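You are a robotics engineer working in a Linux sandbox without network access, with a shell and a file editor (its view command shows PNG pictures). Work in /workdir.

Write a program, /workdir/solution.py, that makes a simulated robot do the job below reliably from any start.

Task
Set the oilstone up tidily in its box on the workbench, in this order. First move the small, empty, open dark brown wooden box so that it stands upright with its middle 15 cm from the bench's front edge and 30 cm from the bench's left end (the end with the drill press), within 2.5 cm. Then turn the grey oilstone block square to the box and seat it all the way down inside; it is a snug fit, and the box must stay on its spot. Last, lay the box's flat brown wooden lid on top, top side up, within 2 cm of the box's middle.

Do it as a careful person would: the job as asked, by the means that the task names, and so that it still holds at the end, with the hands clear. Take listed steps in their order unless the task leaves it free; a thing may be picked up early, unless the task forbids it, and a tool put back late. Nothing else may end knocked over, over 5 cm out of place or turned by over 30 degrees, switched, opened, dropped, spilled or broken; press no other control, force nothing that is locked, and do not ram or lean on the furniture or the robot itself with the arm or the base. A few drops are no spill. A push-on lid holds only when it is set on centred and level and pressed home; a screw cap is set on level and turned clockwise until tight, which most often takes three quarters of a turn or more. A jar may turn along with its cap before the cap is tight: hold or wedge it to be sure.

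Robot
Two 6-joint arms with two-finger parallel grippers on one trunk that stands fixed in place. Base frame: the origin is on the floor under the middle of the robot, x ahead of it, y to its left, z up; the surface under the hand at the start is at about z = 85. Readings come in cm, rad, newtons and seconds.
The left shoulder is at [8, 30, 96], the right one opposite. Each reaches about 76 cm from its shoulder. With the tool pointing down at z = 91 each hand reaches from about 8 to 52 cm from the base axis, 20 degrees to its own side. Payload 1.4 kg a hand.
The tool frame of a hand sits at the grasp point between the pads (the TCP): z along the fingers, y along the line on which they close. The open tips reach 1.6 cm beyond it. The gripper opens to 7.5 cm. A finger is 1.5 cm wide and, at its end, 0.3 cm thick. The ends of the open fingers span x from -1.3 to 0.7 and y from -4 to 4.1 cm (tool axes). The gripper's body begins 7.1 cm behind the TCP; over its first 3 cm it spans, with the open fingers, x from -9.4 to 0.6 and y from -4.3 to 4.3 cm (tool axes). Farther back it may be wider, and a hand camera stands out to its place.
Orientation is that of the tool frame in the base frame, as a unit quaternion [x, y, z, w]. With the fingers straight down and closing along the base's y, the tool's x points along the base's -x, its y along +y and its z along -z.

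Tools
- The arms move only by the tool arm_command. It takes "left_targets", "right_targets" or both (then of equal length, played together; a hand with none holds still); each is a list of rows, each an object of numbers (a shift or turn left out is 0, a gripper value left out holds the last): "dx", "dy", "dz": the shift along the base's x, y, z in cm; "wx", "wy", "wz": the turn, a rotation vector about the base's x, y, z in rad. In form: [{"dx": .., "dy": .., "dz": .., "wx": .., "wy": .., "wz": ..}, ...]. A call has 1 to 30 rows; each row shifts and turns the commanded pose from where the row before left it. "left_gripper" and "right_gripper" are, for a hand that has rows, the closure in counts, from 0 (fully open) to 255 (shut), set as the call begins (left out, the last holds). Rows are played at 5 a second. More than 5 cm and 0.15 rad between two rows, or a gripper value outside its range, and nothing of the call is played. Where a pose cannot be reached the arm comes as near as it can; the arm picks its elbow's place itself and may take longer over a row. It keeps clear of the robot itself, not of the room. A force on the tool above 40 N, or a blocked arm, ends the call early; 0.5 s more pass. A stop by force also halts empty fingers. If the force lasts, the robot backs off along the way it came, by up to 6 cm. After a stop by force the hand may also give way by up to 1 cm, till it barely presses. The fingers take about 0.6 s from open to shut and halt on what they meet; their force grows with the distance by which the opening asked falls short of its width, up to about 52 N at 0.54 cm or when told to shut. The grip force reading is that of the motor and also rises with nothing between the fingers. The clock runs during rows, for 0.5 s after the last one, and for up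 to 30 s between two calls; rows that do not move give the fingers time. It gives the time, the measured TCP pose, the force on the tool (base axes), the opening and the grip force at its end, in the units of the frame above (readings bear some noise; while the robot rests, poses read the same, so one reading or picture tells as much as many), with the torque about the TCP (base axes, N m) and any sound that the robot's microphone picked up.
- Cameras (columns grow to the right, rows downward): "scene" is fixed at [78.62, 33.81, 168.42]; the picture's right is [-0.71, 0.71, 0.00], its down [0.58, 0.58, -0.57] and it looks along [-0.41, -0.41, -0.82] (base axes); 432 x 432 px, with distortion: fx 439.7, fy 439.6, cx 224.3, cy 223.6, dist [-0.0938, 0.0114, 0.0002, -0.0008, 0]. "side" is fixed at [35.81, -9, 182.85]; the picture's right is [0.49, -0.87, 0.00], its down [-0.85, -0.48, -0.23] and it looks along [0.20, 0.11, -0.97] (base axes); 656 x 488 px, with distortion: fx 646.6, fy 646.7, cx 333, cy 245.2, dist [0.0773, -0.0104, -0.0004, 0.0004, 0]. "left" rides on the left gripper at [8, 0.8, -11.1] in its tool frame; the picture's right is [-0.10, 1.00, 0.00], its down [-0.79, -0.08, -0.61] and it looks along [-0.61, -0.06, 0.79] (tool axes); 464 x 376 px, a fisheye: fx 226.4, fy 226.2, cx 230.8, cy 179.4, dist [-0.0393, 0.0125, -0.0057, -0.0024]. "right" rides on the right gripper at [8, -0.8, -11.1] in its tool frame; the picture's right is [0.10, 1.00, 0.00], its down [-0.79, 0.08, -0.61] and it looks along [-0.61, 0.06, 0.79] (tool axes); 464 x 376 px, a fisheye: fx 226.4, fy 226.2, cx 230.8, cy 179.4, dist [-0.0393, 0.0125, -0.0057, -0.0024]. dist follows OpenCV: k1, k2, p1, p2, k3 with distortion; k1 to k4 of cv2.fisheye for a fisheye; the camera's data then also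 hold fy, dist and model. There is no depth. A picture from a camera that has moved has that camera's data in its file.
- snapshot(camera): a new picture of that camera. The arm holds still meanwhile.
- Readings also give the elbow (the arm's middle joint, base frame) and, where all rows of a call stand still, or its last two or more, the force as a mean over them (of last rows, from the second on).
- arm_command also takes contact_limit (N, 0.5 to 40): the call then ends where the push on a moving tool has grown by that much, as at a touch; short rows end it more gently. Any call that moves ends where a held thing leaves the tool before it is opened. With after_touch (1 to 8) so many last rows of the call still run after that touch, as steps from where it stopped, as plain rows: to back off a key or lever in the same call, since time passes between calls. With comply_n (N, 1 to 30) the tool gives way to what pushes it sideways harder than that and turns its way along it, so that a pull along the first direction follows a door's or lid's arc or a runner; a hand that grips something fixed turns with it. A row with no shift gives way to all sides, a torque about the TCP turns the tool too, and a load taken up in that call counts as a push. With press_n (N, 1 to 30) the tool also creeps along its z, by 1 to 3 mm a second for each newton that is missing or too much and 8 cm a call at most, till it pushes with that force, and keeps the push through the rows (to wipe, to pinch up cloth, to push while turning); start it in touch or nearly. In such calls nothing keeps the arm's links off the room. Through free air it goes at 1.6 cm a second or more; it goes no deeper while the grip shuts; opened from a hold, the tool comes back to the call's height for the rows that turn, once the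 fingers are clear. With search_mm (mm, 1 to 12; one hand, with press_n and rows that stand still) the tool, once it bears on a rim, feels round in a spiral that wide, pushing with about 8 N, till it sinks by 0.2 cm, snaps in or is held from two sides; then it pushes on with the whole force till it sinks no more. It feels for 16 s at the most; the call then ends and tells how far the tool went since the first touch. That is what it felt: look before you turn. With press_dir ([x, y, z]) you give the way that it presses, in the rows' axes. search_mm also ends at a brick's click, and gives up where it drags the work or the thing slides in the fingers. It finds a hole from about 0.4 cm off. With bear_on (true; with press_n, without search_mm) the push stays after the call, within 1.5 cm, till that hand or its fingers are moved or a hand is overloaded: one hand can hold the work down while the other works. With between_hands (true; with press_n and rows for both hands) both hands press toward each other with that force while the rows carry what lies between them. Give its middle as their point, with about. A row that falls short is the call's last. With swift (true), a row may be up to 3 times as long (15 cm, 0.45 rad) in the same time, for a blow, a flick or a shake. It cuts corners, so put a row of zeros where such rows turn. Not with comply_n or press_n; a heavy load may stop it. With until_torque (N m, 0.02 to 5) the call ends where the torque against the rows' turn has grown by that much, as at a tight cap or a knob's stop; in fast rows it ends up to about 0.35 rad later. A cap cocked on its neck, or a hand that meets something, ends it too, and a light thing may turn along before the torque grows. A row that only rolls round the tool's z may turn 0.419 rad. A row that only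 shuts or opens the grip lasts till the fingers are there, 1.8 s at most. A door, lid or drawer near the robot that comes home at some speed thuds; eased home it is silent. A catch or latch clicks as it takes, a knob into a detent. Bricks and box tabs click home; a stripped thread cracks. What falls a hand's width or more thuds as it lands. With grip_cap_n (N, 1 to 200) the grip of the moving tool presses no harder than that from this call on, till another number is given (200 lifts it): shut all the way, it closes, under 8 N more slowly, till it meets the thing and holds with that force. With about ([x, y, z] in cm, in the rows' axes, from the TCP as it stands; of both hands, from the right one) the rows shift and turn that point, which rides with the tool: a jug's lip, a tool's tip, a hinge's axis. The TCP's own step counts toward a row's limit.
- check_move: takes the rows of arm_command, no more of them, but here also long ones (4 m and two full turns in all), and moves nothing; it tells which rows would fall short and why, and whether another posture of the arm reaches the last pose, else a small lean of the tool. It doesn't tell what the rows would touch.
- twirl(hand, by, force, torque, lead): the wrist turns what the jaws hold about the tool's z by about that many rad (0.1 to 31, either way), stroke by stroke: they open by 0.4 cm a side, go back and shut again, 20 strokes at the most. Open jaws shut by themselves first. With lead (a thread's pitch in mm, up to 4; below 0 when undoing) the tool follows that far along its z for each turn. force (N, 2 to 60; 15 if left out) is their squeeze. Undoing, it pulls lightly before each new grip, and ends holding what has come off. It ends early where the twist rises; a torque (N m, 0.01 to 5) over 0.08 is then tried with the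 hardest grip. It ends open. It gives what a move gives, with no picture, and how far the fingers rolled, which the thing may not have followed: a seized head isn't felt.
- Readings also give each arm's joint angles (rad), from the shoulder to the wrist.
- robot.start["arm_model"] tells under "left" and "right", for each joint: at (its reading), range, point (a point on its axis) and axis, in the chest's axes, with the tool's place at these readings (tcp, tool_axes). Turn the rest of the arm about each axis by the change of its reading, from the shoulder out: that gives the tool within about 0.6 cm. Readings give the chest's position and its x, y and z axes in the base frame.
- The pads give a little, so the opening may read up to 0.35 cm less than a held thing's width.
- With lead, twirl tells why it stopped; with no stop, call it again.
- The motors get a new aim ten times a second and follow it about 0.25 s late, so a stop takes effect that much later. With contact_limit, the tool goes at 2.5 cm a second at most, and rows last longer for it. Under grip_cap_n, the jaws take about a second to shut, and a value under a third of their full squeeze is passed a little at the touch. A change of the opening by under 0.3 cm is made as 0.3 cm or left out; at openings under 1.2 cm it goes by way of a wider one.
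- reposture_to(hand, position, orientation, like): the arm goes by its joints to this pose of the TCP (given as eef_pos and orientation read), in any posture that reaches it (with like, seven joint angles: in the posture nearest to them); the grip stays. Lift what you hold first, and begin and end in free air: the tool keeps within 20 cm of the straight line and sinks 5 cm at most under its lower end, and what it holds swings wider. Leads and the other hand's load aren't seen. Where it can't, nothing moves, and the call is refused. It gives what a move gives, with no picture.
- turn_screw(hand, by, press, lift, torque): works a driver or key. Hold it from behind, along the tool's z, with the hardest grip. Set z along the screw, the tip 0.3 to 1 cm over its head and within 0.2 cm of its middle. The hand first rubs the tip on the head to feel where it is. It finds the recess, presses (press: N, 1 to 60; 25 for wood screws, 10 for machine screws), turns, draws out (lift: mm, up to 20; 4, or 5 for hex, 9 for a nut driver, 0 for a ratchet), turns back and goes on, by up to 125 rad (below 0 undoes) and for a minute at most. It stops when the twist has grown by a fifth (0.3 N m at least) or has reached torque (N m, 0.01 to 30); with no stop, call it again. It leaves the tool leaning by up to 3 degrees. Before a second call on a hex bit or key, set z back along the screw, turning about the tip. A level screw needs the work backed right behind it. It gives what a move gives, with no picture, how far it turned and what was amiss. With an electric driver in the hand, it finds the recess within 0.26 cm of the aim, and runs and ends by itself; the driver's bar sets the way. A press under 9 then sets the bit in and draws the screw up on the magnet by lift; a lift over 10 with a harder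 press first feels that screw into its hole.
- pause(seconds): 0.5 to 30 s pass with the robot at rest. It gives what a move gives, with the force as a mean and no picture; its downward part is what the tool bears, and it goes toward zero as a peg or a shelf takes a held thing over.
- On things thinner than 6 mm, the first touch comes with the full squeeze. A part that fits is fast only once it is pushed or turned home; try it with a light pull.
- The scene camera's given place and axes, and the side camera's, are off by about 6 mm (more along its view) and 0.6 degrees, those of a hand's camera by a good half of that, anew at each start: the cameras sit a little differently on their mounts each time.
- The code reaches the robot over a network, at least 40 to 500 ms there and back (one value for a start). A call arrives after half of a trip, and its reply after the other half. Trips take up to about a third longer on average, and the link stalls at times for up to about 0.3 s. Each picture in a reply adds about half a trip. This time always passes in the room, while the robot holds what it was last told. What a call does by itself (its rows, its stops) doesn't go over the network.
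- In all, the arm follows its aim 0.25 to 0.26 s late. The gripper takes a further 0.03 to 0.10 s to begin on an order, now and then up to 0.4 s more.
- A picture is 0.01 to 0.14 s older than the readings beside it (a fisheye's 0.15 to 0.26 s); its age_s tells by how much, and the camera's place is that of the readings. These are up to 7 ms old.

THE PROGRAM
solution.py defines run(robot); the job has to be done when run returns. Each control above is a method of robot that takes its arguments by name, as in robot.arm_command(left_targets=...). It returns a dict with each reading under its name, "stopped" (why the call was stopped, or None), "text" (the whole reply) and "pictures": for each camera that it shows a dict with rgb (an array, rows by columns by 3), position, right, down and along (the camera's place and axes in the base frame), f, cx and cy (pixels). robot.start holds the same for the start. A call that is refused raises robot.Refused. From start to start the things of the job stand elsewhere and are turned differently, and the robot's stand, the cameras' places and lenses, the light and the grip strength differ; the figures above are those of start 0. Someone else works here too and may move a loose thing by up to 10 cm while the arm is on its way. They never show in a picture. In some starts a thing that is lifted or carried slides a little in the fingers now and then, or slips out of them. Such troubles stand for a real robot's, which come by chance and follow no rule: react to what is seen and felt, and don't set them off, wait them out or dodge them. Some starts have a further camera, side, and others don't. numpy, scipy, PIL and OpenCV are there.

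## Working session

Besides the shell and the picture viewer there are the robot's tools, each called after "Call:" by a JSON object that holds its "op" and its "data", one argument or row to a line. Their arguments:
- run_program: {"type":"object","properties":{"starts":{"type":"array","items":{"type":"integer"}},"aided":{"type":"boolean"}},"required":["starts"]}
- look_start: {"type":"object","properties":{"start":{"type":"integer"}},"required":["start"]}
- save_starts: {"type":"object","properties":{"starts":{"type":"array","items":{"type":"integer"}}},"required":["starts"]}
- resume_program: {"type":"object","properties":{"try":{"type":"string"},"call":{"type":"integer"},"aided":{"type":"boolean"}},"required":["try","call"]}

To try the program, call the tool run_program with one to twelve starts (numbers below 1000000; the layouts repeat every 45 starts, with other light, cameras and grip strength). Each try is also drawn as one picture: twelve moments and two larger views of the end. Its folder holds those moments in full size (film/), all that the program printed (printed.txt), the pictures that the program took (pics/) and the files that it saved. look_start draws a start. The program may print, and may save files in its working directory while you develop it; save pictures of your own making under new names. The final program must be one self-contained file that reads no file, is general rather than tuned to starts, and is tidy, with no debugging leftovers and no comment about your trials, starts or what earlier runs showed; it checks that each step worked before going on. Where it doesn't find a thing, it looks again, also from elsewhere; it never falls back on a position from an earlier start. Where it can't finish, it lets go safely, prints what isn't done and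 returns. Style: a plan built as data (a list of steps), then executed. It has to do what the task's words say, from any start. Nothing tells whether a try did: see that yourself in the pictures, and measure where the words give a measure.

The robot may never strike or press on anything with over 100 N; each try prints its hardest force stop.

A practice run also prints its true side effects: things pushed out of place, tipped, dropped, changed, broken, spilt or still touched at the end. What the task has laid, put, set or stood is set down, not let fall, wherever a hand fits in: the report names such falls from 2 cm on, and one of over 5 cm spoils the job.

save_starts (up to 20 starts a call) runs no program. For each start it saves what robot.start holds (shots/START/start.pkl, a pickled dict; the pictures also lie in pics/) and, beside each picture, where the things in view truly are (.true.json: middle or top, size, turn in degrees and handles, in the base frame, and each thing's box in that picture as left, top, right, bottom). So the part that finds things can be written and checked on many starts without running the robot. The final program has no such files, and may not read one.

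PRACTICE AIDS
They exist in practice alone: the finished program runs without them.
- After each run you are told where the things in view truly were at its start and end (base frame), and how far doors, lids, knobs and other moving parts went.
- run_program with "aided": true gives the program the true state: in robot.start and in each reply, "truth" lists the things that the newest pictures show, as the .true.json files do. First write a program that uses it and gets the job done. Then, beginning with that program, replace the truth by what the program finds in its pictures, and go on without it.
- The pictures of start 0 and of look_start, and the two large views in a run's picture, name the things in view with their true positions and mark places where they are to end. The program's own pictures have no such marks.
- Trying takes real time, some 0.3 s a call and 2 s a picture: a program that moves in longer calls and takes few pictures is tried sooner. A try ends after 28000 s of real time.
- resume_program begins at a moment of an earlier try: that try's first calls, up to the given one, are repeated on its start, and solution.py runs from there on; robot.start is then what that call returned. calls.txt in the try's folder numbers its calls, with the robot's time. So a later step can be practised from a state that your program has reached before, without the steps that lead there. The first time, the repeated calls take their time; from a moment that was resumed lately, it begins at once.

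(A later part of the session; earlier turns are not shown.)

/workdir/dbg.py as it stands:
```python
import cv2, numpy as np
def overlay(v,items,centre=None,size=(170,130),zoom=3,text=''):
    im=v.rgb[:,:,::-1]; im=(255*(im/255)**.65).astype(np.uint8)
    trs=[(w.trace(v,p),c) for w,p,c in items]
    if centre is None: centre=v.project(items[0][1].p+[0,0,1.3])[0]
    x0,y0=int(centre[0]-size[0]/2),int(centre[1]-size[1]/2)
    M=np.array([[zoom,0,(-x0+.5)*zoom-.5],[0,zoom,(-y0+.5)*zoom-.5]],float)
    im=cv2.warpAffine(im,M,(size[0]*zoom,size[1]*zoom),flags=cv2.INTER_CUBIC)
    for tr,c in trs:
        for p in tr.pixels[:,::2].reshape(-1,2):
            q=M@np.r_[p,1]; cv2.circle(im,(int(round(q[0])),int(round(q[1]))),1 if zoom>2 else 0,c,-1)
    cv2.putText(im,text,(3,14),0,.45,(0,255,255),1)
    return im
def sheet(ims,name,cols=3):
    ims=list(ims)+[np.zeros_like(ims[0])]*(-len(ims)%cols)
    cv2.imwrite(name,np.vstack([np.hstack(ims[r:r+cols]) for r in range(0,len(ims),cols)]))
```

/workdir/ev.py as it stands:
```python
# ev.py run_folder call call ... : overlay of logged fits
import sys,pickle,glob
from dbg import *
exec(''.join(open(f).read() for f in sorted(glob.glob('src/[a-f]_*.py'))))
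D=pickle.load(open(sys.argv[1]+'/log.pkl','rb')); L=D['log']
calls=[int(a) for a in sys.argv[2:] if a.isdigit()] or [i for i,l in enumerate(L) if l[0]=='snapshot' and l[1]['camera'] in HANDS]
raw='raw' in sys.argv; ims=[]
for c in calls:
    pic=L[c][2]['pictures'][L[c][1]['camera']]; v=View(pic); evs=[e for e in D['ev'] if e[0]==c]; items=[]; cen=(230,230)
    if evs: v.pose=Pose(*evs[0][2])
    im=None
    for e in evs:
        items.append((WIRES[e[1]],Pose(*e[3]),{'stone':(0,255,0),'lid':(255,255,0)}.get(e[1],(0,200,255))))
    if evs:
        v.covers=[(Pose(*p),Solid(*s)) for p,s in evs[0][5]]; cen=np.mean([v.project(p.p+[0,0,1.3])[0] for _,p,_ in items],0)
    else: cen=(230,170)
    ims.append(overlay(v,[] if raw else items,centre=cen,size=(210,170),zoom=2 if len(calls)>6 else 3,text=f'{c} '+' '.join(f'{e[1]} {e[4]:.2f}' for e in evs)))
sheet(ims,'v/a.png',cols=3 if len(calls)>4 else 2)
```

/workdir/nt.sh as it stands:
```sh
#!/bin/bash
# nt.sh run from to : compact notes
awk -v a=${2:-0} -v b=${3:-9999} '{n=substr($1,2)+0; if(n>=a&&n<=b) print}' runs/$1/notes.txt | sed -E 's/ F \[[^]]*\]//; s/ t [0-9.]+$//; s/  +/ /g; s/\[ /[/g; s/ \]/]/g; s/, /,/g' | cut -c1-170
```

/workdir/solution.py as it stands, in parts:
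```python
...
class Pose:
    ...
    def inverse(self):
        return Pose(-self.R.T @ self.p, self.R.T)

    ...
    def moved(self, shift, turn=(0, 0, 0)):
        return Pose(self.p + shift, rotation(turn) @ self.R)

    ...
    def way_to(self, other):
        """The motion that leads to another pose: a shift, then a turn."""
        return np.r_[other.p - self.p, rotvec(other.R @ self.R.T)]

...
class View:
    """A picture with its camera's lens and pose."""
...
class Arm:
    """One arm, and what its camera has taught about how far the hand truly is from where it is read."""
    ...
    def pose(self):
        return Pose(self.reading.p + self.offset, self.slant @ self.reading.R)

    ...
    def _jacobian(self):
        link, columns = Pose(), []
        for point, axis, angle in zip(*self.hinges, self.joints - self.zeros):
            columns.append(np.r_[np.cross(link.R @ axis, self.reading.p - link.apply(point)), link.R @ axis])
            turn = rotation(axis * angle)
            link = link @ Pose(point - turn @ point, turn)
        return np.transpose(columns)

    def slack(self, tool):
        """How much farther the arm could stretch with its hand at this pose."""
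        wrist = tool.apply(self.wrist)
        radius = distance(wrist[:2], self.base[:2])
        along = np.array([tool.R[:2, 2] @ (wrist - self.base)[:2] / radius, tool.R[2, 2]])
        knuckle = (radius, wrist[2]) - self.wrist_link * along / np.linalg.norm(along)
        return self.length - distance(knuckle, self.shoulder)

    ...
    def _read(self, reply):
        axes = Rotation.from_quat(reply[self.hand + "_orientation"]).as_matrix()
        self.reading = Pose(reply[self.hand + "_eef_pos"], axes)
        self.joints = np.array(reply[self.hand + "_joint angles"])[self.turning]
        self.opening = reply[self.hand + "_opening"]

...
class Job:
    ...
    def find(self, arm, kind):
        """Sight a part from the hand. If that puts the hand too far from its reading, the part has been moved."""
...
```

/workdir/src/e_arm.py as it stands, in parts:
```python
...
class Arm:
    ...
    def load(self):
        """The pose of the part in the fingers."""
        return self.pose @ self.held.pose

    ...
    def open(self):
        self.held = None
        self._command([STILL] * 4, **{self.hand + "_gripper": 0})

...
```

View /workdir/runs/010_start4/film.png

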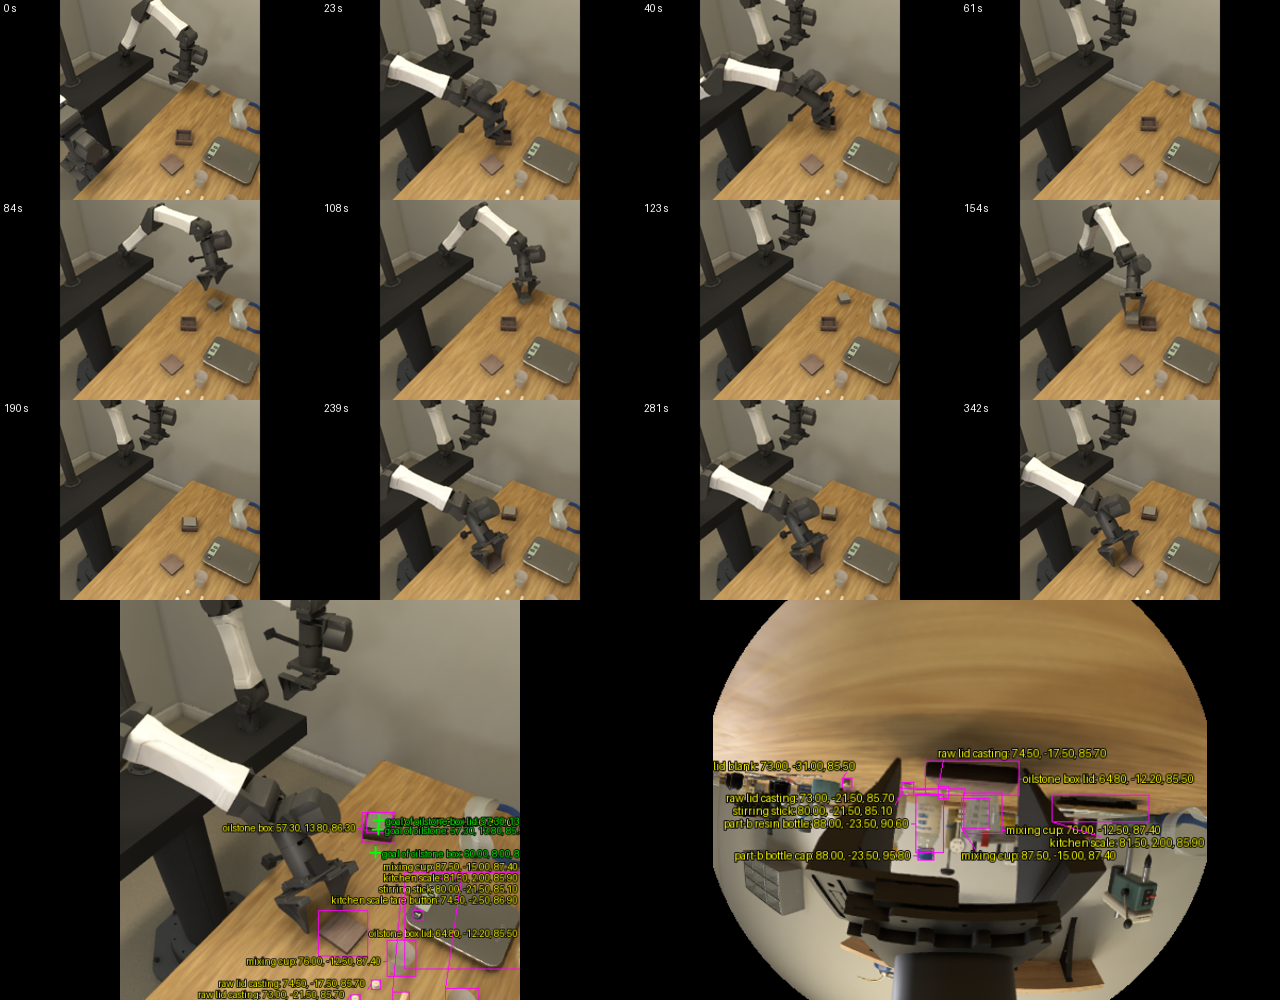

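```bash
cd /workdir && cat > t16.py <<'EOF'
import pickle,sys,numpy as np
np.set_printoptions(precision=3,suppress=True,linewidth=200)
L=pickle.load(open(sys.argv[1]+'/log.pkl','rb'))['log']
h=sys.argv[2]
for i in range(int(sys.argv[3]),int(sys.argv[4])+1):
    n,k,r=L[i]
    if n=='arm_command':
        print(i,'rows',len(k[h+'_targets']) if h+'_targets' in k else None,'t',r['clock'],r[h+'_eef_pos'],r[h+'_joint angles'],'F',r[h+'_contact_force'],r[h+'_ft_torque'])
        if len(sys.argv)>5: print('    ',r['text'][:700].replace('\n',' | '))
    else:
        p=list(r['pictures'].values())[0]
        print(i,n,k,r.get('clock'),r.get(h+'_eef_pos'),r.get(h+'_joint angles'),p['position'],p.get('age_s'))
EOF
python3 t16.py runs/010_start4 right 118 126; python3 t16.py runs/010_start4 right 120 121 t;  python3 ev.py runs/010_start4 118 122 125
```

```text
118 snapshot {'camera': 'right'} None None None [50.69 -8.63 89.95] 0.226
119 rows 5 t 212.0 [64.02, -11.56, 90.06] [0.415, 0.949, 0.0, 0.918, 0.564, 2.091, 0.463] F [-2.8, -2.9, -3.9] [0.0, -0.08, -0.01]
120 rows 9 t 214.6 [64.04, -5.18, 91.2] [0.456, 0.946, 0.0, 0.899, 0.475, 1.817, 0.19] F [-6.3, -3.0, -1.1] [0.0, 0.02, -0.04]
121 rows 9 t 217.1 [64.08, 1.02, 86.91] [0.483, 1.265, 0.0, 0.419, 0.684, 1.531, -0.054] F [11.6, 5.3, -0.6] [-0.05, 0.13, -0.04]
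122 snapshot {'camera': 'right'} None None None [53.14 -6.59 89.3 ] 0.243
123 rows 12 t 220.6 [59.27, 7.33, 87.88] [0.628, 1.145, 0.0, 0.623, 0.592, 1.651, 0.061] F [2.5, 0.1, 0.1] [-0.01, 0.0, 0.04]
124 rows 5 t 222.4 [58.97, 7.37, 86.79] [0.628, 1.148, 0.0, 0.649, 0.578, 1.639, 0.065] F [-3.5, -3.2, 0.2] [0.0, -0.06, -0.05]
125 snapshot {'camera': 'right'} None None None [47.82 -0.1  89.17] 0.23
126 rows 4 t 224.3 [59.0, 7.33, 86.69] [0.627, 1.155, 0.0, 0.641, 0.583, 1.641, 0.065] F [7.5, 6.0, 0.1] [-0.04, 0.0, -0.01]
120 rows 9 t 214.6 [64.04, -5.18, 91.2] [0.456, 0.946, 0.0, 0.899, 0.475, 1.817, 0.19] F [-6.3, -3.0, -1.1] [0.0, 0.02, -0.04]
     clock: 214.6 | left_eef_pos: [21.02, 33.0, 100.71] | left_orientation: [0.001, 1.0, 0.002, 0.001] | left_contact_force: [1.5, 0.4, 0.7] | left_ft_torque: [-0.06, -0.04, -0.05] | left_opening: 7.45 | left_gripper_force: 0.1 | left_joint angles: [-0.15, -0.284, 0.0, 1.96, 1.464, 1.574, -0.152] | left_elbow: [0.69, 29.22, 121.29] | right_eef_pos: [64.04, -5.18, 91.2] | right_orientation: [-0.072, 0.908, 0.018, 0.412] | right_contact_force: [-6.3, -3.0, -1.1] | right_ft_torque: [0.0, 0.02, -0.04] | right_opening: 5.98 | right_gripper_force: 50.8 | right_joint angles: [0.456, 0.946, 0.0, 0.899, 0.475, 1.817, 0.19] | right_elbow: [27.0, -19.7, 111.4] | right joints allow a turn about the tool's z of: [1.92, -2.269] | chest position:
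121 rows 9 t 217.1 [64.08, 1.02, 86.91] [0.483, 1.265, 0.0, 0.419, 0.684, 1.531, -0.054] F [11.6, 5.3, -0.6] [-0.05, 0.13, -0.04]
     clock: 217.1 | left_eef_pos: [21.02, 33.0, 100.7] | left_orientation: [0.001, 1.0, 0.002, 0.001] | left_contact_force: [1.5, 0.4, -0.6] | left_ft_torque: [-0.01, -0.03, 0.0] | left_opening: 7.45 | left_gripper_force: 0.0 | left_joint angles: [-0.15, -0.284, 0.0, 1.96, 1.464, 1.574, -0.152] | left_elbow: [0.69, 29.22, 121.29] | right_eef_pos: [64.08, 1.02, 86.91] | right_orientation: [-0.253, 0.891, 0.098, 0.364] | right_contact_force: [11.6, 5.3, -0.6] | right_ft_torque: [-0.05, 0.13, -0.04] | right_opening: 5.98 | right_gripper_force: 50.6 | right_joint angles: [0.483, 1.265, 0.0, 0.419, 0.684, 1.531, -0.054] | right_elbow: [30.11, -17.4, 104.01] | right joints allow a turn about the tool's z of: [2.094, -1.92] | chest positi
```

View /workdir/v/a.png

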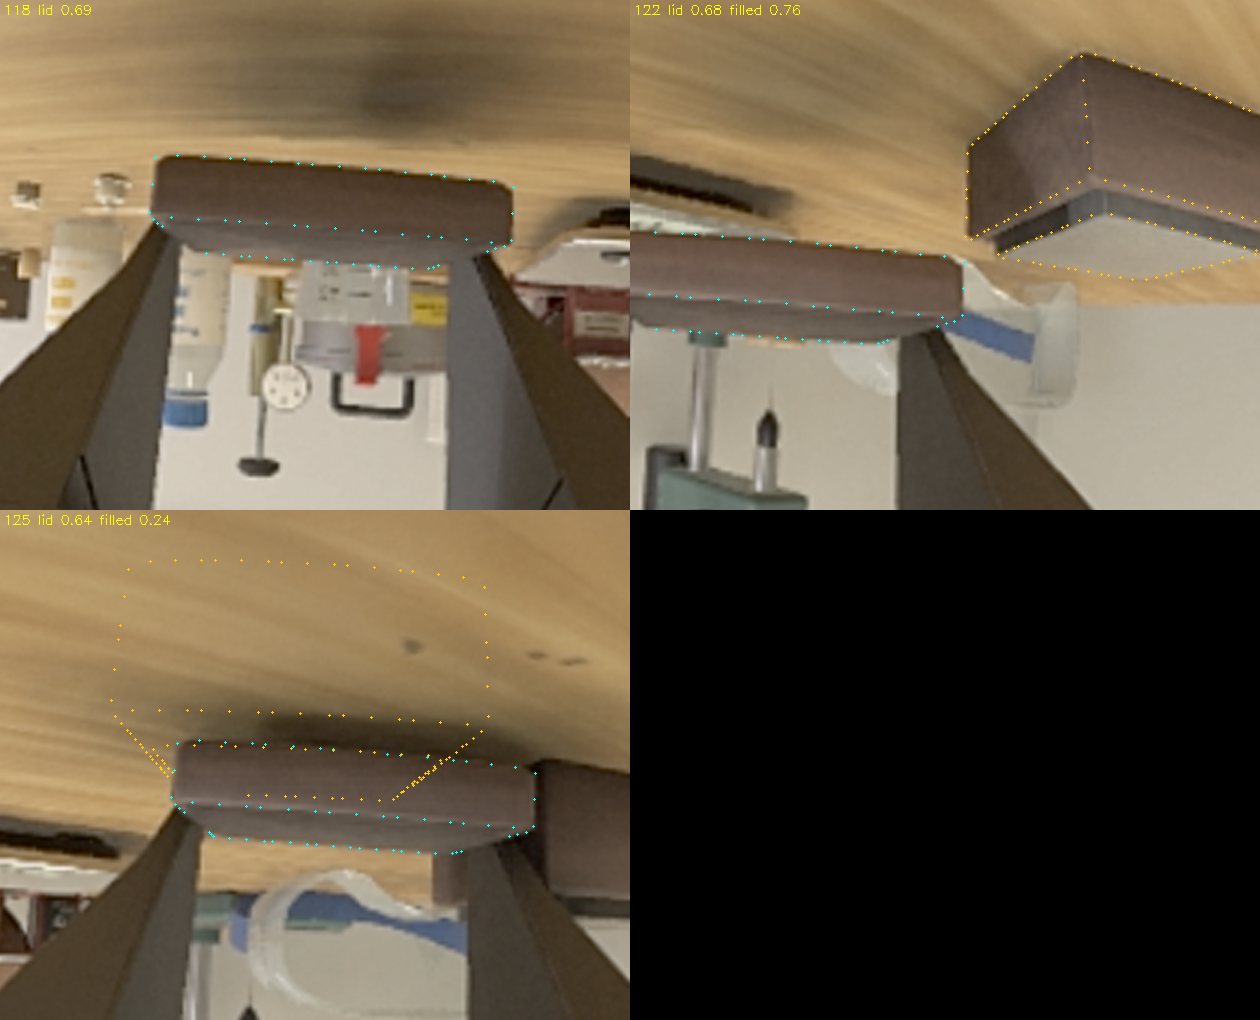

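```bash
cd /workdir && cat > t17.py <<'EOF'
import pickle,sys,numpy as np
import solution as S
np.set_printoptions(precision=3,suppress=True,linewidth=200)
L=pickle.load(open(sys.argv[1]+'/log.pkl','rb'))['log']
st=L[0][2]
h=sys.argv[2]
print(st['arm_model'][h]['range'])
class R: start=st
a=S.Arm(R,h)
for i in range(int(sys.argv[3]),int(sys.argv[4])+1):
    n,k,r=L[i]
    if n=='arm_command':
        a._read(r); print(i,a.reading.p,'slack',round(a.slack(a.reading),2),a.joints, r[h+'_contact_force'], r['text'][r['text'].find('chest axes'):][60:400].replace('\n',' | '))
EOF
python3 t17.py runs/010_start4 right 119 124; ./nt.sh 010_start24 189 241
```

```text
[[-2.58309, 3.01942], [-1.53589, 2.05949], [0.0, 0.0], [0.03491, 3.05433], [-1.53589, 1.53589], [0.03491, 3.10669], [-2.05949, 2.05949]]
119 [ 64.02 -11.56  90.06] slack 2.91 [0.415 0.949 0.918 0.564 2.091 0.463] [-2.8, -2.9, -3.9] 0]]
120 [64.04 -5.18 91.2 ] slack 2.82 [0.456 0.946 0.899 0.475 1.817 0.19 ] [-6.3, -3.0, -1.1] 0]]
121 [64.08  1.02 86.91] slack 0.17 [ 0.483  1.265  0.419  0.684  1.531 -0.054] [11.6, 5.3, -0.6] 0]]
123 [59.27  7.33 87.88] slack 0.96 [0.628 1.145 0.623 0.592 1.651 0.061] [2.5, 0.1, 0.1] 0]]
124 [58.97  7.37 86.79] slack 1.09 [0.628 1.148 0.649 0.578 1.639 0.065] [-3.5, -3.2, 0.2] 0]]
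[189] snap side box:[60.2,2.8,86.3],-152,t0 stone:[60.3,2.8,86.8],-152,t0 lid:[65.9,-34.3,85.5],30,t0
[189] REPORT side front None corner None filled [60.7 2.5] 27 0.86; lid [61.4 2.4] -152 0.61; lid [66.4 -34.6] 30 0.78; lid [76.3 0.3] -1 0.51;
[189] SURVEY spot [60.01 2.63] lid: [65.87 -34.22 85.] y30.3 l0.0 filled: [60.2 2.76 85.] y27.4 l0.0
[189] PICK lid right cost 3.3 tilt 45 twist 35 slack 4.1 -> twist 4 slack 2.8 [60.2 2.76 87.7] y27.4 l0.0
[190] cmd r [41.63 -3.01 -3.97] [12.2 -45.9 29.1] -> [62.51,-36.52,94.96] op 7.5 
[190] miss [-0.64 -0.04 -0.13] [-0.3 2.3 -1.8]
[191] snap right box:[60.2,2.8,86.3],-152,t0 stone:[60.3,2.8,86.8],-152,t0 lid:[65.9,-34.3,85.5],30,t0
[191] SIGHT right lid sc 0.71 n 27 d [0.63 -0.4 0.22] rot [-1.3 -2. 0.3] off [-0.3 0.18 -0.14] slant [1.3 2. 0.]
[192] cmd r [1.38 0.84 -3.89] [-1.6 0.3 -1.5] -> [64.04,-35.71,90.3] op 7.5 
[192] miss [-0.14 -0.03 0.66] [-1.6 -0.1 1.]
[193] snap right box:[60.2,2.8,86.3],-152,t0 stone:[60.3,2.8,86.8],-152,t0 lid:[65.9,-34.3,85.5],30,t0
[193] SIGHT right lid sc 0.71 n 27 d [0.05 0.37 -0.09] rot [-0.7 0.3 0.3] off [-0.38 -0.25 -0.08] slant [2. 1.6 0.]
[194] cmd r [0.78 0.93 -1.1] [-2.4 0.3 1.2] -> [64.7,-34.74,88.95] op 7.5 
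[194] miss [0.15 -0.08 0.15] [-0.5 -0.7 0.7]
[195] snap right box:[60.2,2.8,86.3],-152,t0 stone:[60.3,2.8,86.8],-152,t0 lid:[65.9,-34.3,85.5],30,t0
[195] SIGHT right lid sc 0.73 n 27 d [0.02 -0. 0.17] rot [-0.1 -0.1 -0.] off [-0.39 -0.25 -0.24] slant [2.1 1.7 0.]
[196] cmd r [1. 0.47 -1.79] [-0.7 -0.7 0.6] -> [66.58,-34.39,87.81] op 7.5 
[196] miss [-0.87 0.09 -0.74] [0.7 2.6 -0.2]
[197] cmd r [0. 0. 0.] [0. 0. 0.] 255 -> [66.6,-34.38,87.84] op 6.34 
[198] cmd r [-0.43 -0.26 2.5] [0. 0. 0.] -> [66.13,-34.21,89.53] op 6.34 
[198] miss [0.04 -0.43 0.81] [-1. -0.7 -1.]
[199] snap right box:[60.2,2.8,86.3],-152,t0 stone:[60.3,2.8,86.8],-152,t0 lid:[65.7,-34.2,87.1],30,t1
[199] LOAD lid sc 0.58 n 23 d [-0.08 0.11 -0.12] rot [-1. 0. 2.2] at [65.6 -34.51 86.77] y31.2 l1.6
[200] cmd r [0. 0. 1.83] [0. -0. -0.] -> [66.23,-34.19,91.62] op 6.34 
[200] miss [-0.11 -0.08 -0.34] [0. 0.1 -0.1]
[201] cmd r [-0.58 7.6 -0.34] [-0.3 -0.1 -1.] -> [65.83,-26.42,92.13] op 6.34 
[202] cmd r [-0.65 7.51 -0.85] [-0.5 1.1 -1.3] -> [64.83,-18.87,90.75] op 6.34 
[203] cmd r [-0.12 7.64 0.53] [-0.4 0.2 -0.9] -> [64.83,-11.09,91.07] op 6.34 
[204] cmd r [-0.59 7.53 0.01] [-0.4 -0.2 -1.2] -> [64.15,-3.29,91.12] op 6.34 
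[205] snap right box:[60.2,2.8,86.3],-152,t0 stone:[60.3,2.8,86.8],-152,t0 lid:[63.9,-4.1,88.6],26,t2
[205] LOAD lid sc 0.66 n 23 d [0. 0. 0.] rot [0. 0. 0.] at [63.67 -3.61 88.35] y27.6 l0.1
[205] SIGHT right filled sc 0.74 n 37 d [-0.27 0.46 0.53] rot [2.3 -0.9 -0.1] off [-0.03 -0.5 -0.57] slant [-0.2 2.7 -0.]
[206] cmd r [0. 0. 1.07] [0. -0. -0.] -> [64.17,-3.27,92.07] op 6.34 
[206] miss [-0.01 -0.05 0.03] [0. 0. -0.1]
[207] cmd r [-4.36 6.29 0.14] [2.3 -0.8 -0.3] -> [59.72,3.15,92.26] op 6.34 
[207] miss [0.09 -0.13 -0.05] [0.6 0.6 0.3]
[208] snap right box:[60.2,2.8,86.3],-152,t0 stone:[60.3,2.8,86.8],-152,t0 lid:[59.5,2.4,89.6],26,t2
[208] LOAD lid sc 0.62 n 23 d [0. 0. 0.] rot [0. 0. 0.] at [59.63 2.55 89.19] y26.9 l0.8
[208] SIGHT right filled sc 0.73 n 21 d [-0.07 0.11 0.01] rot [-1.8 4. 0.6] off [-0.42 -0.81 -0.64] slant [1.6 -1.4 -0.]
[209] cmd r [0.91 0.45 -0.72] [-1.3 4.7 0.8] -> [60.59,3.83,93.11] op 6.34 
[210] cmd r [-0.25 -0.42 -3.08] [0.7 -4.4 -0.5] -> [61.01,3.87,91.09] op 6.34 
[210] SETBACK the right hand does not get where it should
[211] cmd r [0.8 0.37 -1.38] [1.9 -4.9 -0.1] -> [62.81,4.55,90.84] op 6.34 
[212] cmd r [0. 0. 0.82] [-0. 0. 0.] -> [62.81,4.56,90.89] op 6.34 
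[213] cmd r [0. -0.01 0.77] [-0. 0.1 -0.] -> [62.74,4.53,90.95] op 6.34 
[214] cmd r [0.07 0.02 0.71] [0.2 -0.4 -0.] -> [62.72,4.53,91.0] op 6.34 
[214] miss [0.09 0.02 0.66] [0.3 -0.4 -0.1]
[215] cmd r [0. 0. 1.37] [-0. -0. -0.] -> [62.36,4.26,91.13] op 6.34 
[215] miss [0.36 0.27 1.24] [1. -1.4 0.1]
[216] cmd r [0.92 -7.42 1.29] [-0.6 2.3 0.9] -> [62.71,-3.02,91.15] op 6.34 
[217] cmd r [1.14 -7.83 1.3] [0.3 3.3 -0.5] -> [63.26,-10.81,91.05] op 6.34 
[218] cmd r [1.16 -7.72 1.42] [-1.4 2.1 0.1] -> [63.49,-18.92,91.33] op 6.34 
[219] cmd r [1.49 -7.29 1.15] [-0.6 1. 0.8] -> [65.09,-26.38,91.47] op 6.34 
[220] cmd r [0.46 -7.51 -0.99] [-1.8 2.8 0.3] -> [65.24,-33.95,90.18] op 6.34 
[221] snap right box:[63.0,-25.0,86.3],-174,t0 stone:[63.0,-25.1,86.8],-175,t0 lid:[64.6,-34.0,88.2],31,t20
[221] LOAD lid sc 0.47 n 20 d [0. 0. 0.] rot [0. 0. 0.] at [64.67 -34.79 87.01] y31.6 l1.6
[222] cmd r [0.92 0.47 -1.01] [-1.4 -0.8 -0.7] -> [65.93,-33.7,88.5] op 6.34 
[222] miss [0.22 0.18 0.58] [-1. -0.3 0.8]
[222] LOWER gap 0.42
[223] cmd r [0. 0. -0.4] [0. 0. 0.] -> [66.6,-33.77,88.35] op 6.34 
[224] cmd r [-0.33 0.04 -0.4] [0. 0. 0.] -> [66.62,-33.73,88.38] op 6.34 
[224] LOWERED [0.69 -0.03 -0.12] load [66.24 -34.56 85.3] y30.1 l3.5
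[225] cmd r [0.9 0.07 -1.02] [1. -3.1 0.5] -> [68.19,-33.31,88.12] op 6.34 
[226] cmd r [0. 0. 0.] [0. 0. 0.] 0 -> [68.16,-33.31,88.28] op 7.5 
[227] cmd r [-0.43 -0.26 3.] [0. -0. 0.] -> [68.06,-33.45,87.28] op 7.5 stopped in row 3 (right hand): the force on the tool passed its limit at 40 N (the readings are fr
[227] SETBACK the right arm was stopped: stopped in row 3 (right hand): the force on the tool passed its limit at 40 N (the readings are from after the stop); the command
[228] cmd r [-3.73 0.26 9.36] [-0. -0. 0.] -> [63.8,-32.91,95.14] op 7.5 
[229] cmd r [0.53 -0.28 1.5] [0.4 -2.8 -0.9] -> [64.2,-33.26,96.69] op 7.5 
[229] miss [0.13 0.07 -0.05] [0.4 -0.3 -0.1]
[230] cmd r [-6.8 35.16 -1.08] [-1.2 13.3 -4.8] -> [57.65,2.81,96.99] op 7.5 
[230] miss [-0.25 -0.91 -1.38] [1. 1.2 -0.5]
[231] snap right box:[63.0,-25.0,86.3],-174,t0 stone:[63.0,-25.1,86.8],-175,t0 lid:[67.4,-33.3,85.5],29,t0
[231] SIGHT right walls sc 0.43 n 14 d [4.93 -3.41 3.47] rot [7.8 -3. -18.4] off [-0.42 -0.81 -0.64] slant [1.6 -1.4 -0.]
[231] NEAR lid None lastsc 0.30 cpu 1.0
[232] cmd r [-2.03 -1.81 2.67] [1. 1.2 -0.5] -> [55.5,1.28,98.22] op 7.5 
[233] cmd r [0.12 -0.3 1.39] [1.4 -1.2 0.2] -> [55.66,0.86,99.51] op 7.5 
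[233] miss [-0.04 0.12 0.1] [0.1 0.1 -0.2]
[234] snap right box:[63.0,-25.0,86.3],-174,t0 stone:[63.0,-25.1,86.8],-175,t0 lid:[67.4,-33.3,85.5],29,t0
[234] SIGHT right walls sc 0.14 n 26 d [4.84 1.16 1.74] rot [-0.3 -1.9 -9.1] off [-0.42 -0.81 -0.64] slant [1.6 -1.4 -0.]
[234] NEAR lid None lastsc 0.32 cpu 1.1
[235] cmd r [0.87 0.6 -6.81] [0.1 0.1 -0.2] -> [56.53,1.39,93.91] op 7.5 
[235] miss [-0.02 0.05 -1.3] [-1.1 1.2 0.1]
[236] snap right box:[63.0,-25.0,86.3],-174,t0 stone:[63.0,-25.1,86.8],-175,t0 lid:[67.4,-33.3,85.5],29,t0
[236] SIGHT right walls sc 0.25 n 13 d [2.96 3.8 2.76] rot [1.1 -1.2 0.8] off [-0.42 -0.81 -0.64] slant [1.6 -1.4 -0.]
[236] NEAR lid None lastsc 0.48 cpu 1.0
[237] cmd r [-0.99 -0.6 2.89] [0. -0. 0.] -> [55.48,0.62,95.94] op 7.5 
[237] miss [0.05 0.08 0.7] [0.9 -1.5 0.]
[238] cmd r [-34.48 -33.62 4.06] [-9.7 42.1 -26.2] -> [20.58,-33.46,100.99] op 7.5 
[238] miss [0.42 0.46 -0.99] [-0.2 -1. 0.1]
[239] snap scene box:[63.0,-25.0,86.3],-174,t0 stone:[63.0,-25.1,86.8],-175,t0 lid:[67.4,-33.3,85.5],29,t0
[239] REPORT scene front None corner None filled [62.5 -24.6] 6 0.81; lid [67.1 -32.8] 119 0.70;
[240] snap side box:[63.0,-25.0,86.3],-174,t0 stone:[63.0,-25.1,86.8],-175,t0 lid:[67.4,-33.3,85.5],29,t0
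[240] REPORT side front None corner None filled [63.5 -25.3] 6 0.83; lid [67.9 -33.6] 29 0.79;
[240] SURVEY spot [60.01 2.63] lid: [67.52 -33.21 85.] y29.2 l0.0 filled: [62.99 -24.95 85.] y6.0 l0.0
[240] PICK filled right cost 2.3 tilt 50 twist 1 slack 11.3 -> twist 19 slack 4.7 [60.01 2.63 85.] y50.0 l0.0
[241] cmd r [37.75 8.02 -5.43] [2.4 -51. 5.6] -> [58.75,-25.79,95.97] op 7.5 
[241] miss [-0.42 0.35 -0.41] [0.4 -0.5 -0.3]
```

```bash
cd /workdir && cat > t18.py <<'EOF'
import pickle,sys,numpy as np
import solution as S
np.set_printoptions(precision=2,suppress=True,linewidth=200)
L=pickle.load(open(sys.argv[1]+'/log.pkl','rb'))['log']
st=L[0][2]
h=sys.argv[2]
class R: start=st
a=S.Arm(R,h)
for i in range(1,int(sys.argv[4])+1):
    n,k,r=L[i]
    show=i>=int(sys.argv[3])
    if n=='arm_command' and h+'_targets' in k:
        rows=np.array([[x[c] for c in ('dx','dy','dz','wx','wy','wz')] for x in k[h+'_targets']])
        a._read(r)
        for m in rows: a.aim=a.reading if r['stopped'] else a.aim.moved(m[:3],m[3:])
        w=a.reading.way_to(a.aim); t=rows[:2].sum(0)
        txt=r['text']; extra=txt[txt.find('chest axes'):].split('\n',1)[1:] 
        head=txt[:txt.find('clock')]
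        if show: print(i,'takeup',t[:3],t[3:]/S.DEG,'read',a.reading.p,'aim-read',w[:3],w[3:]/S.DEG,'lag',(1000*np.linalg.pinv(a._jacobian())@w).round(),'el',a.joints[2],head[:200],extra)
    elif n=='snapshot' and k['camera']==h and show:
        v=S.View(r['pictures'][h]); print(i,'snap reading',(v.pose@a.given_mount.inverse()).p)
EOF
python3 t18.py runs/010_start4 right 108 126; python3 t18.py runs/010_start24 right 190 227
```

```text
108 takeup [ 0.44  0.   -0.16] [-0.38 -0.34 -0.04] read [ 59.75 -11.39  94.72] aim-read [ 0.35  0.42 -0.13] [-0.01 -0.56  0.06] lag [  6.  16. -16.  -8.   6.   1.] el 1.19  []
109 snap reading [ 59.78 -11.38  94.66]
110 takeup [ 0.19 -0.55  0.01] [-0.31  0.04 -0.26] read [ 62.61 -11.03  90.33] aim-read [ 0.26 -0.2  -0.15] [-0.13  0.09 -0.3 ] lag [ -4.  13. -18.   7.   2.  -0.] el 1.063  []
111 snap reading [ 62.67 -11.11  90.32]
112 takeup [0.21 0.16 0.08] [ 0.81 -0.45  0.09] read [ 63.6  -11.3   88.82] aim-read [ 0.21 -0.03 -0.36] [ 0.23  0.01 -0.09] lag [-3. 11. -6. -6. -4.  2.] el 1.019  []
113 snap reading [ 63.6  -11.28  88.77]
114 takeup [0.09 0.01 0.06] [-0.21 -0.17  0.3 ] read [ 64.41 -11.55  86.59] aim-read [ 0.25 -0.06 -0.53] [-0.09  0.55 -0.03] lag [ -4.  25. -30.  15.  -4.  -1.] el 1.016  []
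115 takeup [ 0.01  0.03 -0.  ] [ 0.25 -0.07 -0.22] read [ 64.42 -11.51  86.26] aim-read [ 0.21 -0.09 -0.47] [-0.1   0.71 -0.07] lag [ -4.  25. -34.  22.  -4.   0.] el 1.002  []
116 takeup [0. 0. 0.] [0. 0. 0.] read [ 64.47 -11.54  86.25] aim-read [ 0.16 -0.06 -0.46] [-0.33  0.59 -0.17] lag [ -2.  23. -31.  20.   2.   0.] el 0.998  []
117 takeup [0.2  0.3  1.76] [ 0.62 -1.65 -0.01] read [ 64.   -11.56  88.67] aim-read [0.35 0.39 1.38] [ 0.58 -1.3  -0.02] lag [  4.  -7. -30.  14.   3.   4.] el 0.97  []
118 snap reading [ 64.   -11.52  88.63]
119 takeup [0. 0. 0.] [0. 0. 0.] read [ 64.02 -11.56  90.06] aim-read [0.33 0.39 1.54] [ 0.66 -1.47  0.02] lag [  4. -10. -30.  13.   2.   3.] el 0.918  []
120 takeup [-0.25 -0.01 -0.67] [-0.27  0.81  0.6 ] read [64.04 -5.18 91.2 ] aim-read [ 0.17  0.44 -0.15] [0.18 0.19 0.45] lag [  3.  22. -36.  16.  -6.   0.] el 0.899  []
121 takeup [-0.   -0.01 -0.05] [-0.13  0.03  0.09] read [64.08  1.02 86.91] aim-read [0.47 0.7  2.47] [ 1.35 -2.67  0.62] lag [  6. -19. -32.  -1.  -3.  -4.] el 0.419  []
122 snap reading [64.25  1.07 87.04]
123 takeup [-0.12 -0.16 -0.57] [-0.35  0.6  -0.54] read [59.27  7.33 87.88] aim-read [-0.19  0.52  0.7 ] [ 0.71 -0.18  0.51] lag [  6.  -3. -17.  10.  -8.   4.] el 0.623  []
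124 takeup [-0.17 -0.09 -1.47] [-0.71  1.13  0.04] read [58.97  7.37 86.79] aim-read [-0.42  0.42 -0.75] [-0.01  1.39  0.77] lag [  5.  28. -37.  28. -16.   4.] el 0.649  []
125 snap reading [59.03  7.36 86.74]
126 takeup [ 0.29 -0.09  0.72] [ 0.21 -0.88 -0.18] read [59.    7.33 86.69] aim-read [-0.02  0.33  0.43] [ 0.46 -0.1   0.52] lag [  2.   5. -24.  12.  -9.  -1.] el 0.641  []
190 takeup [ 1.03  0.17 -0.23] [ 1.31 -2.57  1.71] read [ 62.51 -36.52  94.96] aim-read [-0.22 -0.13  3.34] [-5.27  7.19 -0.86] lag [  33.  101. -383.  405.  122.  -40.] el 1.051  []
191 snap reading [ 62.52 -36.58  94.85]
192 takeup [-0.09  0.15 -1.01] [ 1.42  0.86 -1.55] read [ 64.04 -35.71  90.3 ] aim-read [-0.46  0.05  3.1 ] [-5.13  8.15 -1.33] lag [  35.   62. -320.  395.  127.  -31.] el 1.119  []
193 snap reading [ 64.06 -35.75  90.2 ]
194 takeup [0. 0. 0.] [0. 0. 0.] read [ 64.7  -34.74  88.95] aim-read [-0.34  0.01  3.35] [-5.91  7.48 -0.97] lag [  37.   63. -328.  393.  130.  -38.] el 1.08  []
195 snap reading [ 64.71 -34.77  88.86]
196 takeup [ 0.82 -0.14  0.46] [-0.39 -2.26  0.  ] read [ 66.58 -34.39  87.81] aim-read [-0.4  -0.01  3.16] [-5.7   7.71 -1.76] lag [  36.   49. -305.  387.  133.  -32.] el 1.066  []
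197 takeup [0. 0. 0.] [0. 0. 0.] read [ 66.6  -34.38  87.84] aim-read [-0.42 -0.02  3.13] [-5.77  7.81 -1.65] lag [  36.   51. -307.  391.  133.  -35.] el 1.066  []
198 takeup [0.12 0.23 1.47] [ 1.49 -1.54  1.14] read [ 66.13 -34.21  89.53] aim-read [-0.26 -0.22  5.41] [-5.4   5.49 -1.46] lag [  29.   27. -331.  398.  118.  -33.] el 1.03  []
199 snap reading [ 66.12 -34.27  89.46]
200 takeup [ 0.01 -0.    0.07] [-0.01 -0.07  0.  ] read [ 66.23 -34.19  91.62] aim-read [-0.35 -0.24  5.22] [-5.44  5.67 -1.59] lag [  29.   57. -378.  418.  120.  -33.] el 0.963  []
201 takeup [0.06 0.43 0.41] [ 0.28 -1.11 -0.15] read [ 65.83 -26.42  92.13] aim-read [-0.46  0.02  4.79] [-5.27  5.93 -2.19] lag [  33.   30. -317.  396.  116.  -17.] el 1.138  []
202 takeup [-0.12  0.07 -1.  ] [ 0.   -0.    0.07] read [ 64.83 -18.87  90.75] aim-read [-0.24  0.05  4.32] [-5.2   6.4  -2.08] lag [  29.   42. -328.  411.   98.   -9.] el 1.215  []
203 takeup [-0.13  0.13 -1.15] [-0.16  1.12  0.14] read [ 64.83 -11.09  91.07] aim-read [-0.49  0.03  3.39] [-5.38  7.6  -2.19] lag [  24.   95. -399.  457.   80.    5.] el 1.068  []
204 takeup [-0.07  0.21  0.  ] [0.   0.   0.21] read [64.15 -3.29 91.12] aim-read [-0.46 -0.02  3.35] [-5.28  7.79 -2.32] lag [  17.  180. -563.  546.   59.   20.] el 0.84  []
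205 snap reading [64.16 -3.32 91.03]
206 takeup [0. 0. 0.] [0. 0. 0.] read [64.17 -3.27 92.07] aim-read [-0.48 -0.04  3.47] [-5.28  7.79 -2.32] lag [  17.  209. -623.  577.   59.   20.] el 0.796  []
207 takeup [0.08 0.26 1.48] [ 0.58 -2.26 -0.13] read [59.72  3.15 92.26] aim-read [-0.31  0.09  4.9 ] [-4.    6.3  -2.07] lag [  11.  108. -471.  498.   34.   33.] el 0.976  []
208 snap reading [59.74  3.11 92.2 ]
209 takeup [0. 0. 0.] [0. 0. 0.] read [60.59  3.83 93.11] aim-read [-0.28 -0.13  3.33] [-5.04  8.11 -1.23] lag [   3.  361. -919.  726.   15.   20.] el 0.642  []
210 takeup [-0.07 -0.12 -0.88] [ 0.21 -1.25 -0.13] read [61.01  3.87 91.09] aim-read [-1.02 -0.71  1.4 ] [-6.74 10.08 -1.9 ] lag [   6.   85. -357.  486.   33.   22.] el 1.073  []
211 takeup [ 0.4   0.19 -0.69] [ 0.97 -2.47 -0.06] read [62.81  4.55 90.84] aim-read [-1.61 -0.83 -0.42] [-7.51 12.54 -1.98] lag [  10.   15. -223.  468.   35.   30.] el 1.227  []
212 takeup [0. 0. 0.] [0. 0. 0.] read [62.81  4.56 90.89] aim-read [-1.61 -0.84  0.35] [-7.52 12.6  -2.01] lag [  10.    5. -237.  493.   36.   30.] el 1.225  []
213 takeup [0. 0. 0.] [0. 0. 0.] read [62.74  4.53 90.95] aim-read [-1.54 -0.82  1.07] [-7.28 12.23 -2.02] lag [   9.   -1. -248.  502.   35.   30.] el 1.218  []
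214 takeup [0. 0. 0.] [0. 0. 0.] read [62.72  4.53 91.  ] aim-read [-1.45 -0.8   1.73] [-6.95 11.77 -2.14] lag [   9.   -8. -254.  505.   37.   31.] el 1.216  []
215 takeup [0. 0. 0.] [0. 0. 0.] read [62.36  4.26 91.13] aim-read [-1.09 -0.53  2.97] [-5.96 10.36 -2.08] lag [   9.   -1. -289.  503.   34.   33.] el 1.204  []
216 takeup [-0.12 -0.37 -0.96] [-1.61 -0.7   0.8 ] read [62.71 -3.02 91.15] aim-read [-0.64 -1.03  3.28] [-6.03  8.96 -2.69] lag [   5.  -12. -261.  460.   57.    4.] el 1.372  []
217 takeup [-0.88 -0.38 -1.7 ] [-1.04  2.05  0.24] read [ 63.26 -10.81  91.05] aim-read [-0.92 -1.45  2.98] [-7.08  9.38 -2.64] lag [   6.   -5. -259.  461.   83.  -28.] el 1.415  []
218 takeup [-0.14  0.37  0.02] [0.75 0.23 1.13] read [ 63.49 -18.92  91.33] aim-read [-0.14 -0.69  4.14] [-5.57  6.76 -1.45] lag [  14.   26. -304.  418.   82.  -35.] el 1.36  []
219 takeup [-0.21  0.04 -2.03] [0.39 2.17 0.55] read [ 65.09 -26.38  91.47] aim-read [-0.45 -0.49  3.12] [-5.61  7.9  -1.34] lag [  22.   64. -332.  419.  103.  -40.] el 1.183  []
220 takeup [-0.07  0.13  0.11] [ 1.41 -0.02  0.96] read [ 65.24 -33.95  90.18] aim-read [-0.21 -0.3   3.53] [-5.7   6.92 -0.87] lag [  29.   98. -394.  418.  120.  -41.] el 0.962  []
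221 snap reading [ 65.23 -33.99  90.09]
222 takeup [-0.12  0.12 -1.01] [ 0.99  0.6  -1.15] read [ 65.93 -33.7   88.5 ] aim-read [-0.11  0.04  3.19] [-5.49  7.4  -1.32] lag [  35.   89. -369.  406.  125.  -28.] el 0.993  []
223 takeup [-0.11  0.02 -1.  ] [ 0. -0.  0.] read [ 66.6  -33.77  88.35] aim-read [-0.89  0.13  1.93] [-5.17  9.44 -1.39] lag [  35.   80. -325.  409.  124.  -33.] el 1.016  []
224 takeup [ 0.12 -0.02  0.91] [-0.27 -1.85  0.  ] read [ 66.62 -33.73  88.38] aim-read [-1.13  0.1   2.41] [-5.31  9.31 -1.76] lag [  35.   41. -276.  396.  129.  -33.] el 1.087  []
225 takeup [ 0.6   0.05 -0.68] [ 0.66 -2.04  0.34] read [ 68.19 -33.31  88.12] aim-read [-1.2  -0.2   0.97] [-5.54 10.46 -2.17] lag [  30.   29. -230.  394.  132.  -55.] el 1.164  []
226 takeup [0. 0. 0.] [0. 0. 0.] read [ 68.16 -33.31  88.28] aim-read [-1.17 -0.2   0.81] [-5.61 10.48 -2.35] lag [  31.   31. -229.  389.  136.  -54.] el 1.162  []
227 takeup [-0.11  0.25  0.16] [ 1.48 -0.23  1.36] read [ 68.06 -33.45  87.28] aim-read [0. 0. 0.] [0. 0. 0.] lag [0. 0. 0. 0. 0. 0.] el 1.216  ['stops so far: 1, the hardest at 40 N\nstopped in row 3 (right hand): the force on the tool passed its limit at 40 N (the readings are from after the stop); the commanded pose is now the measured one']
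```

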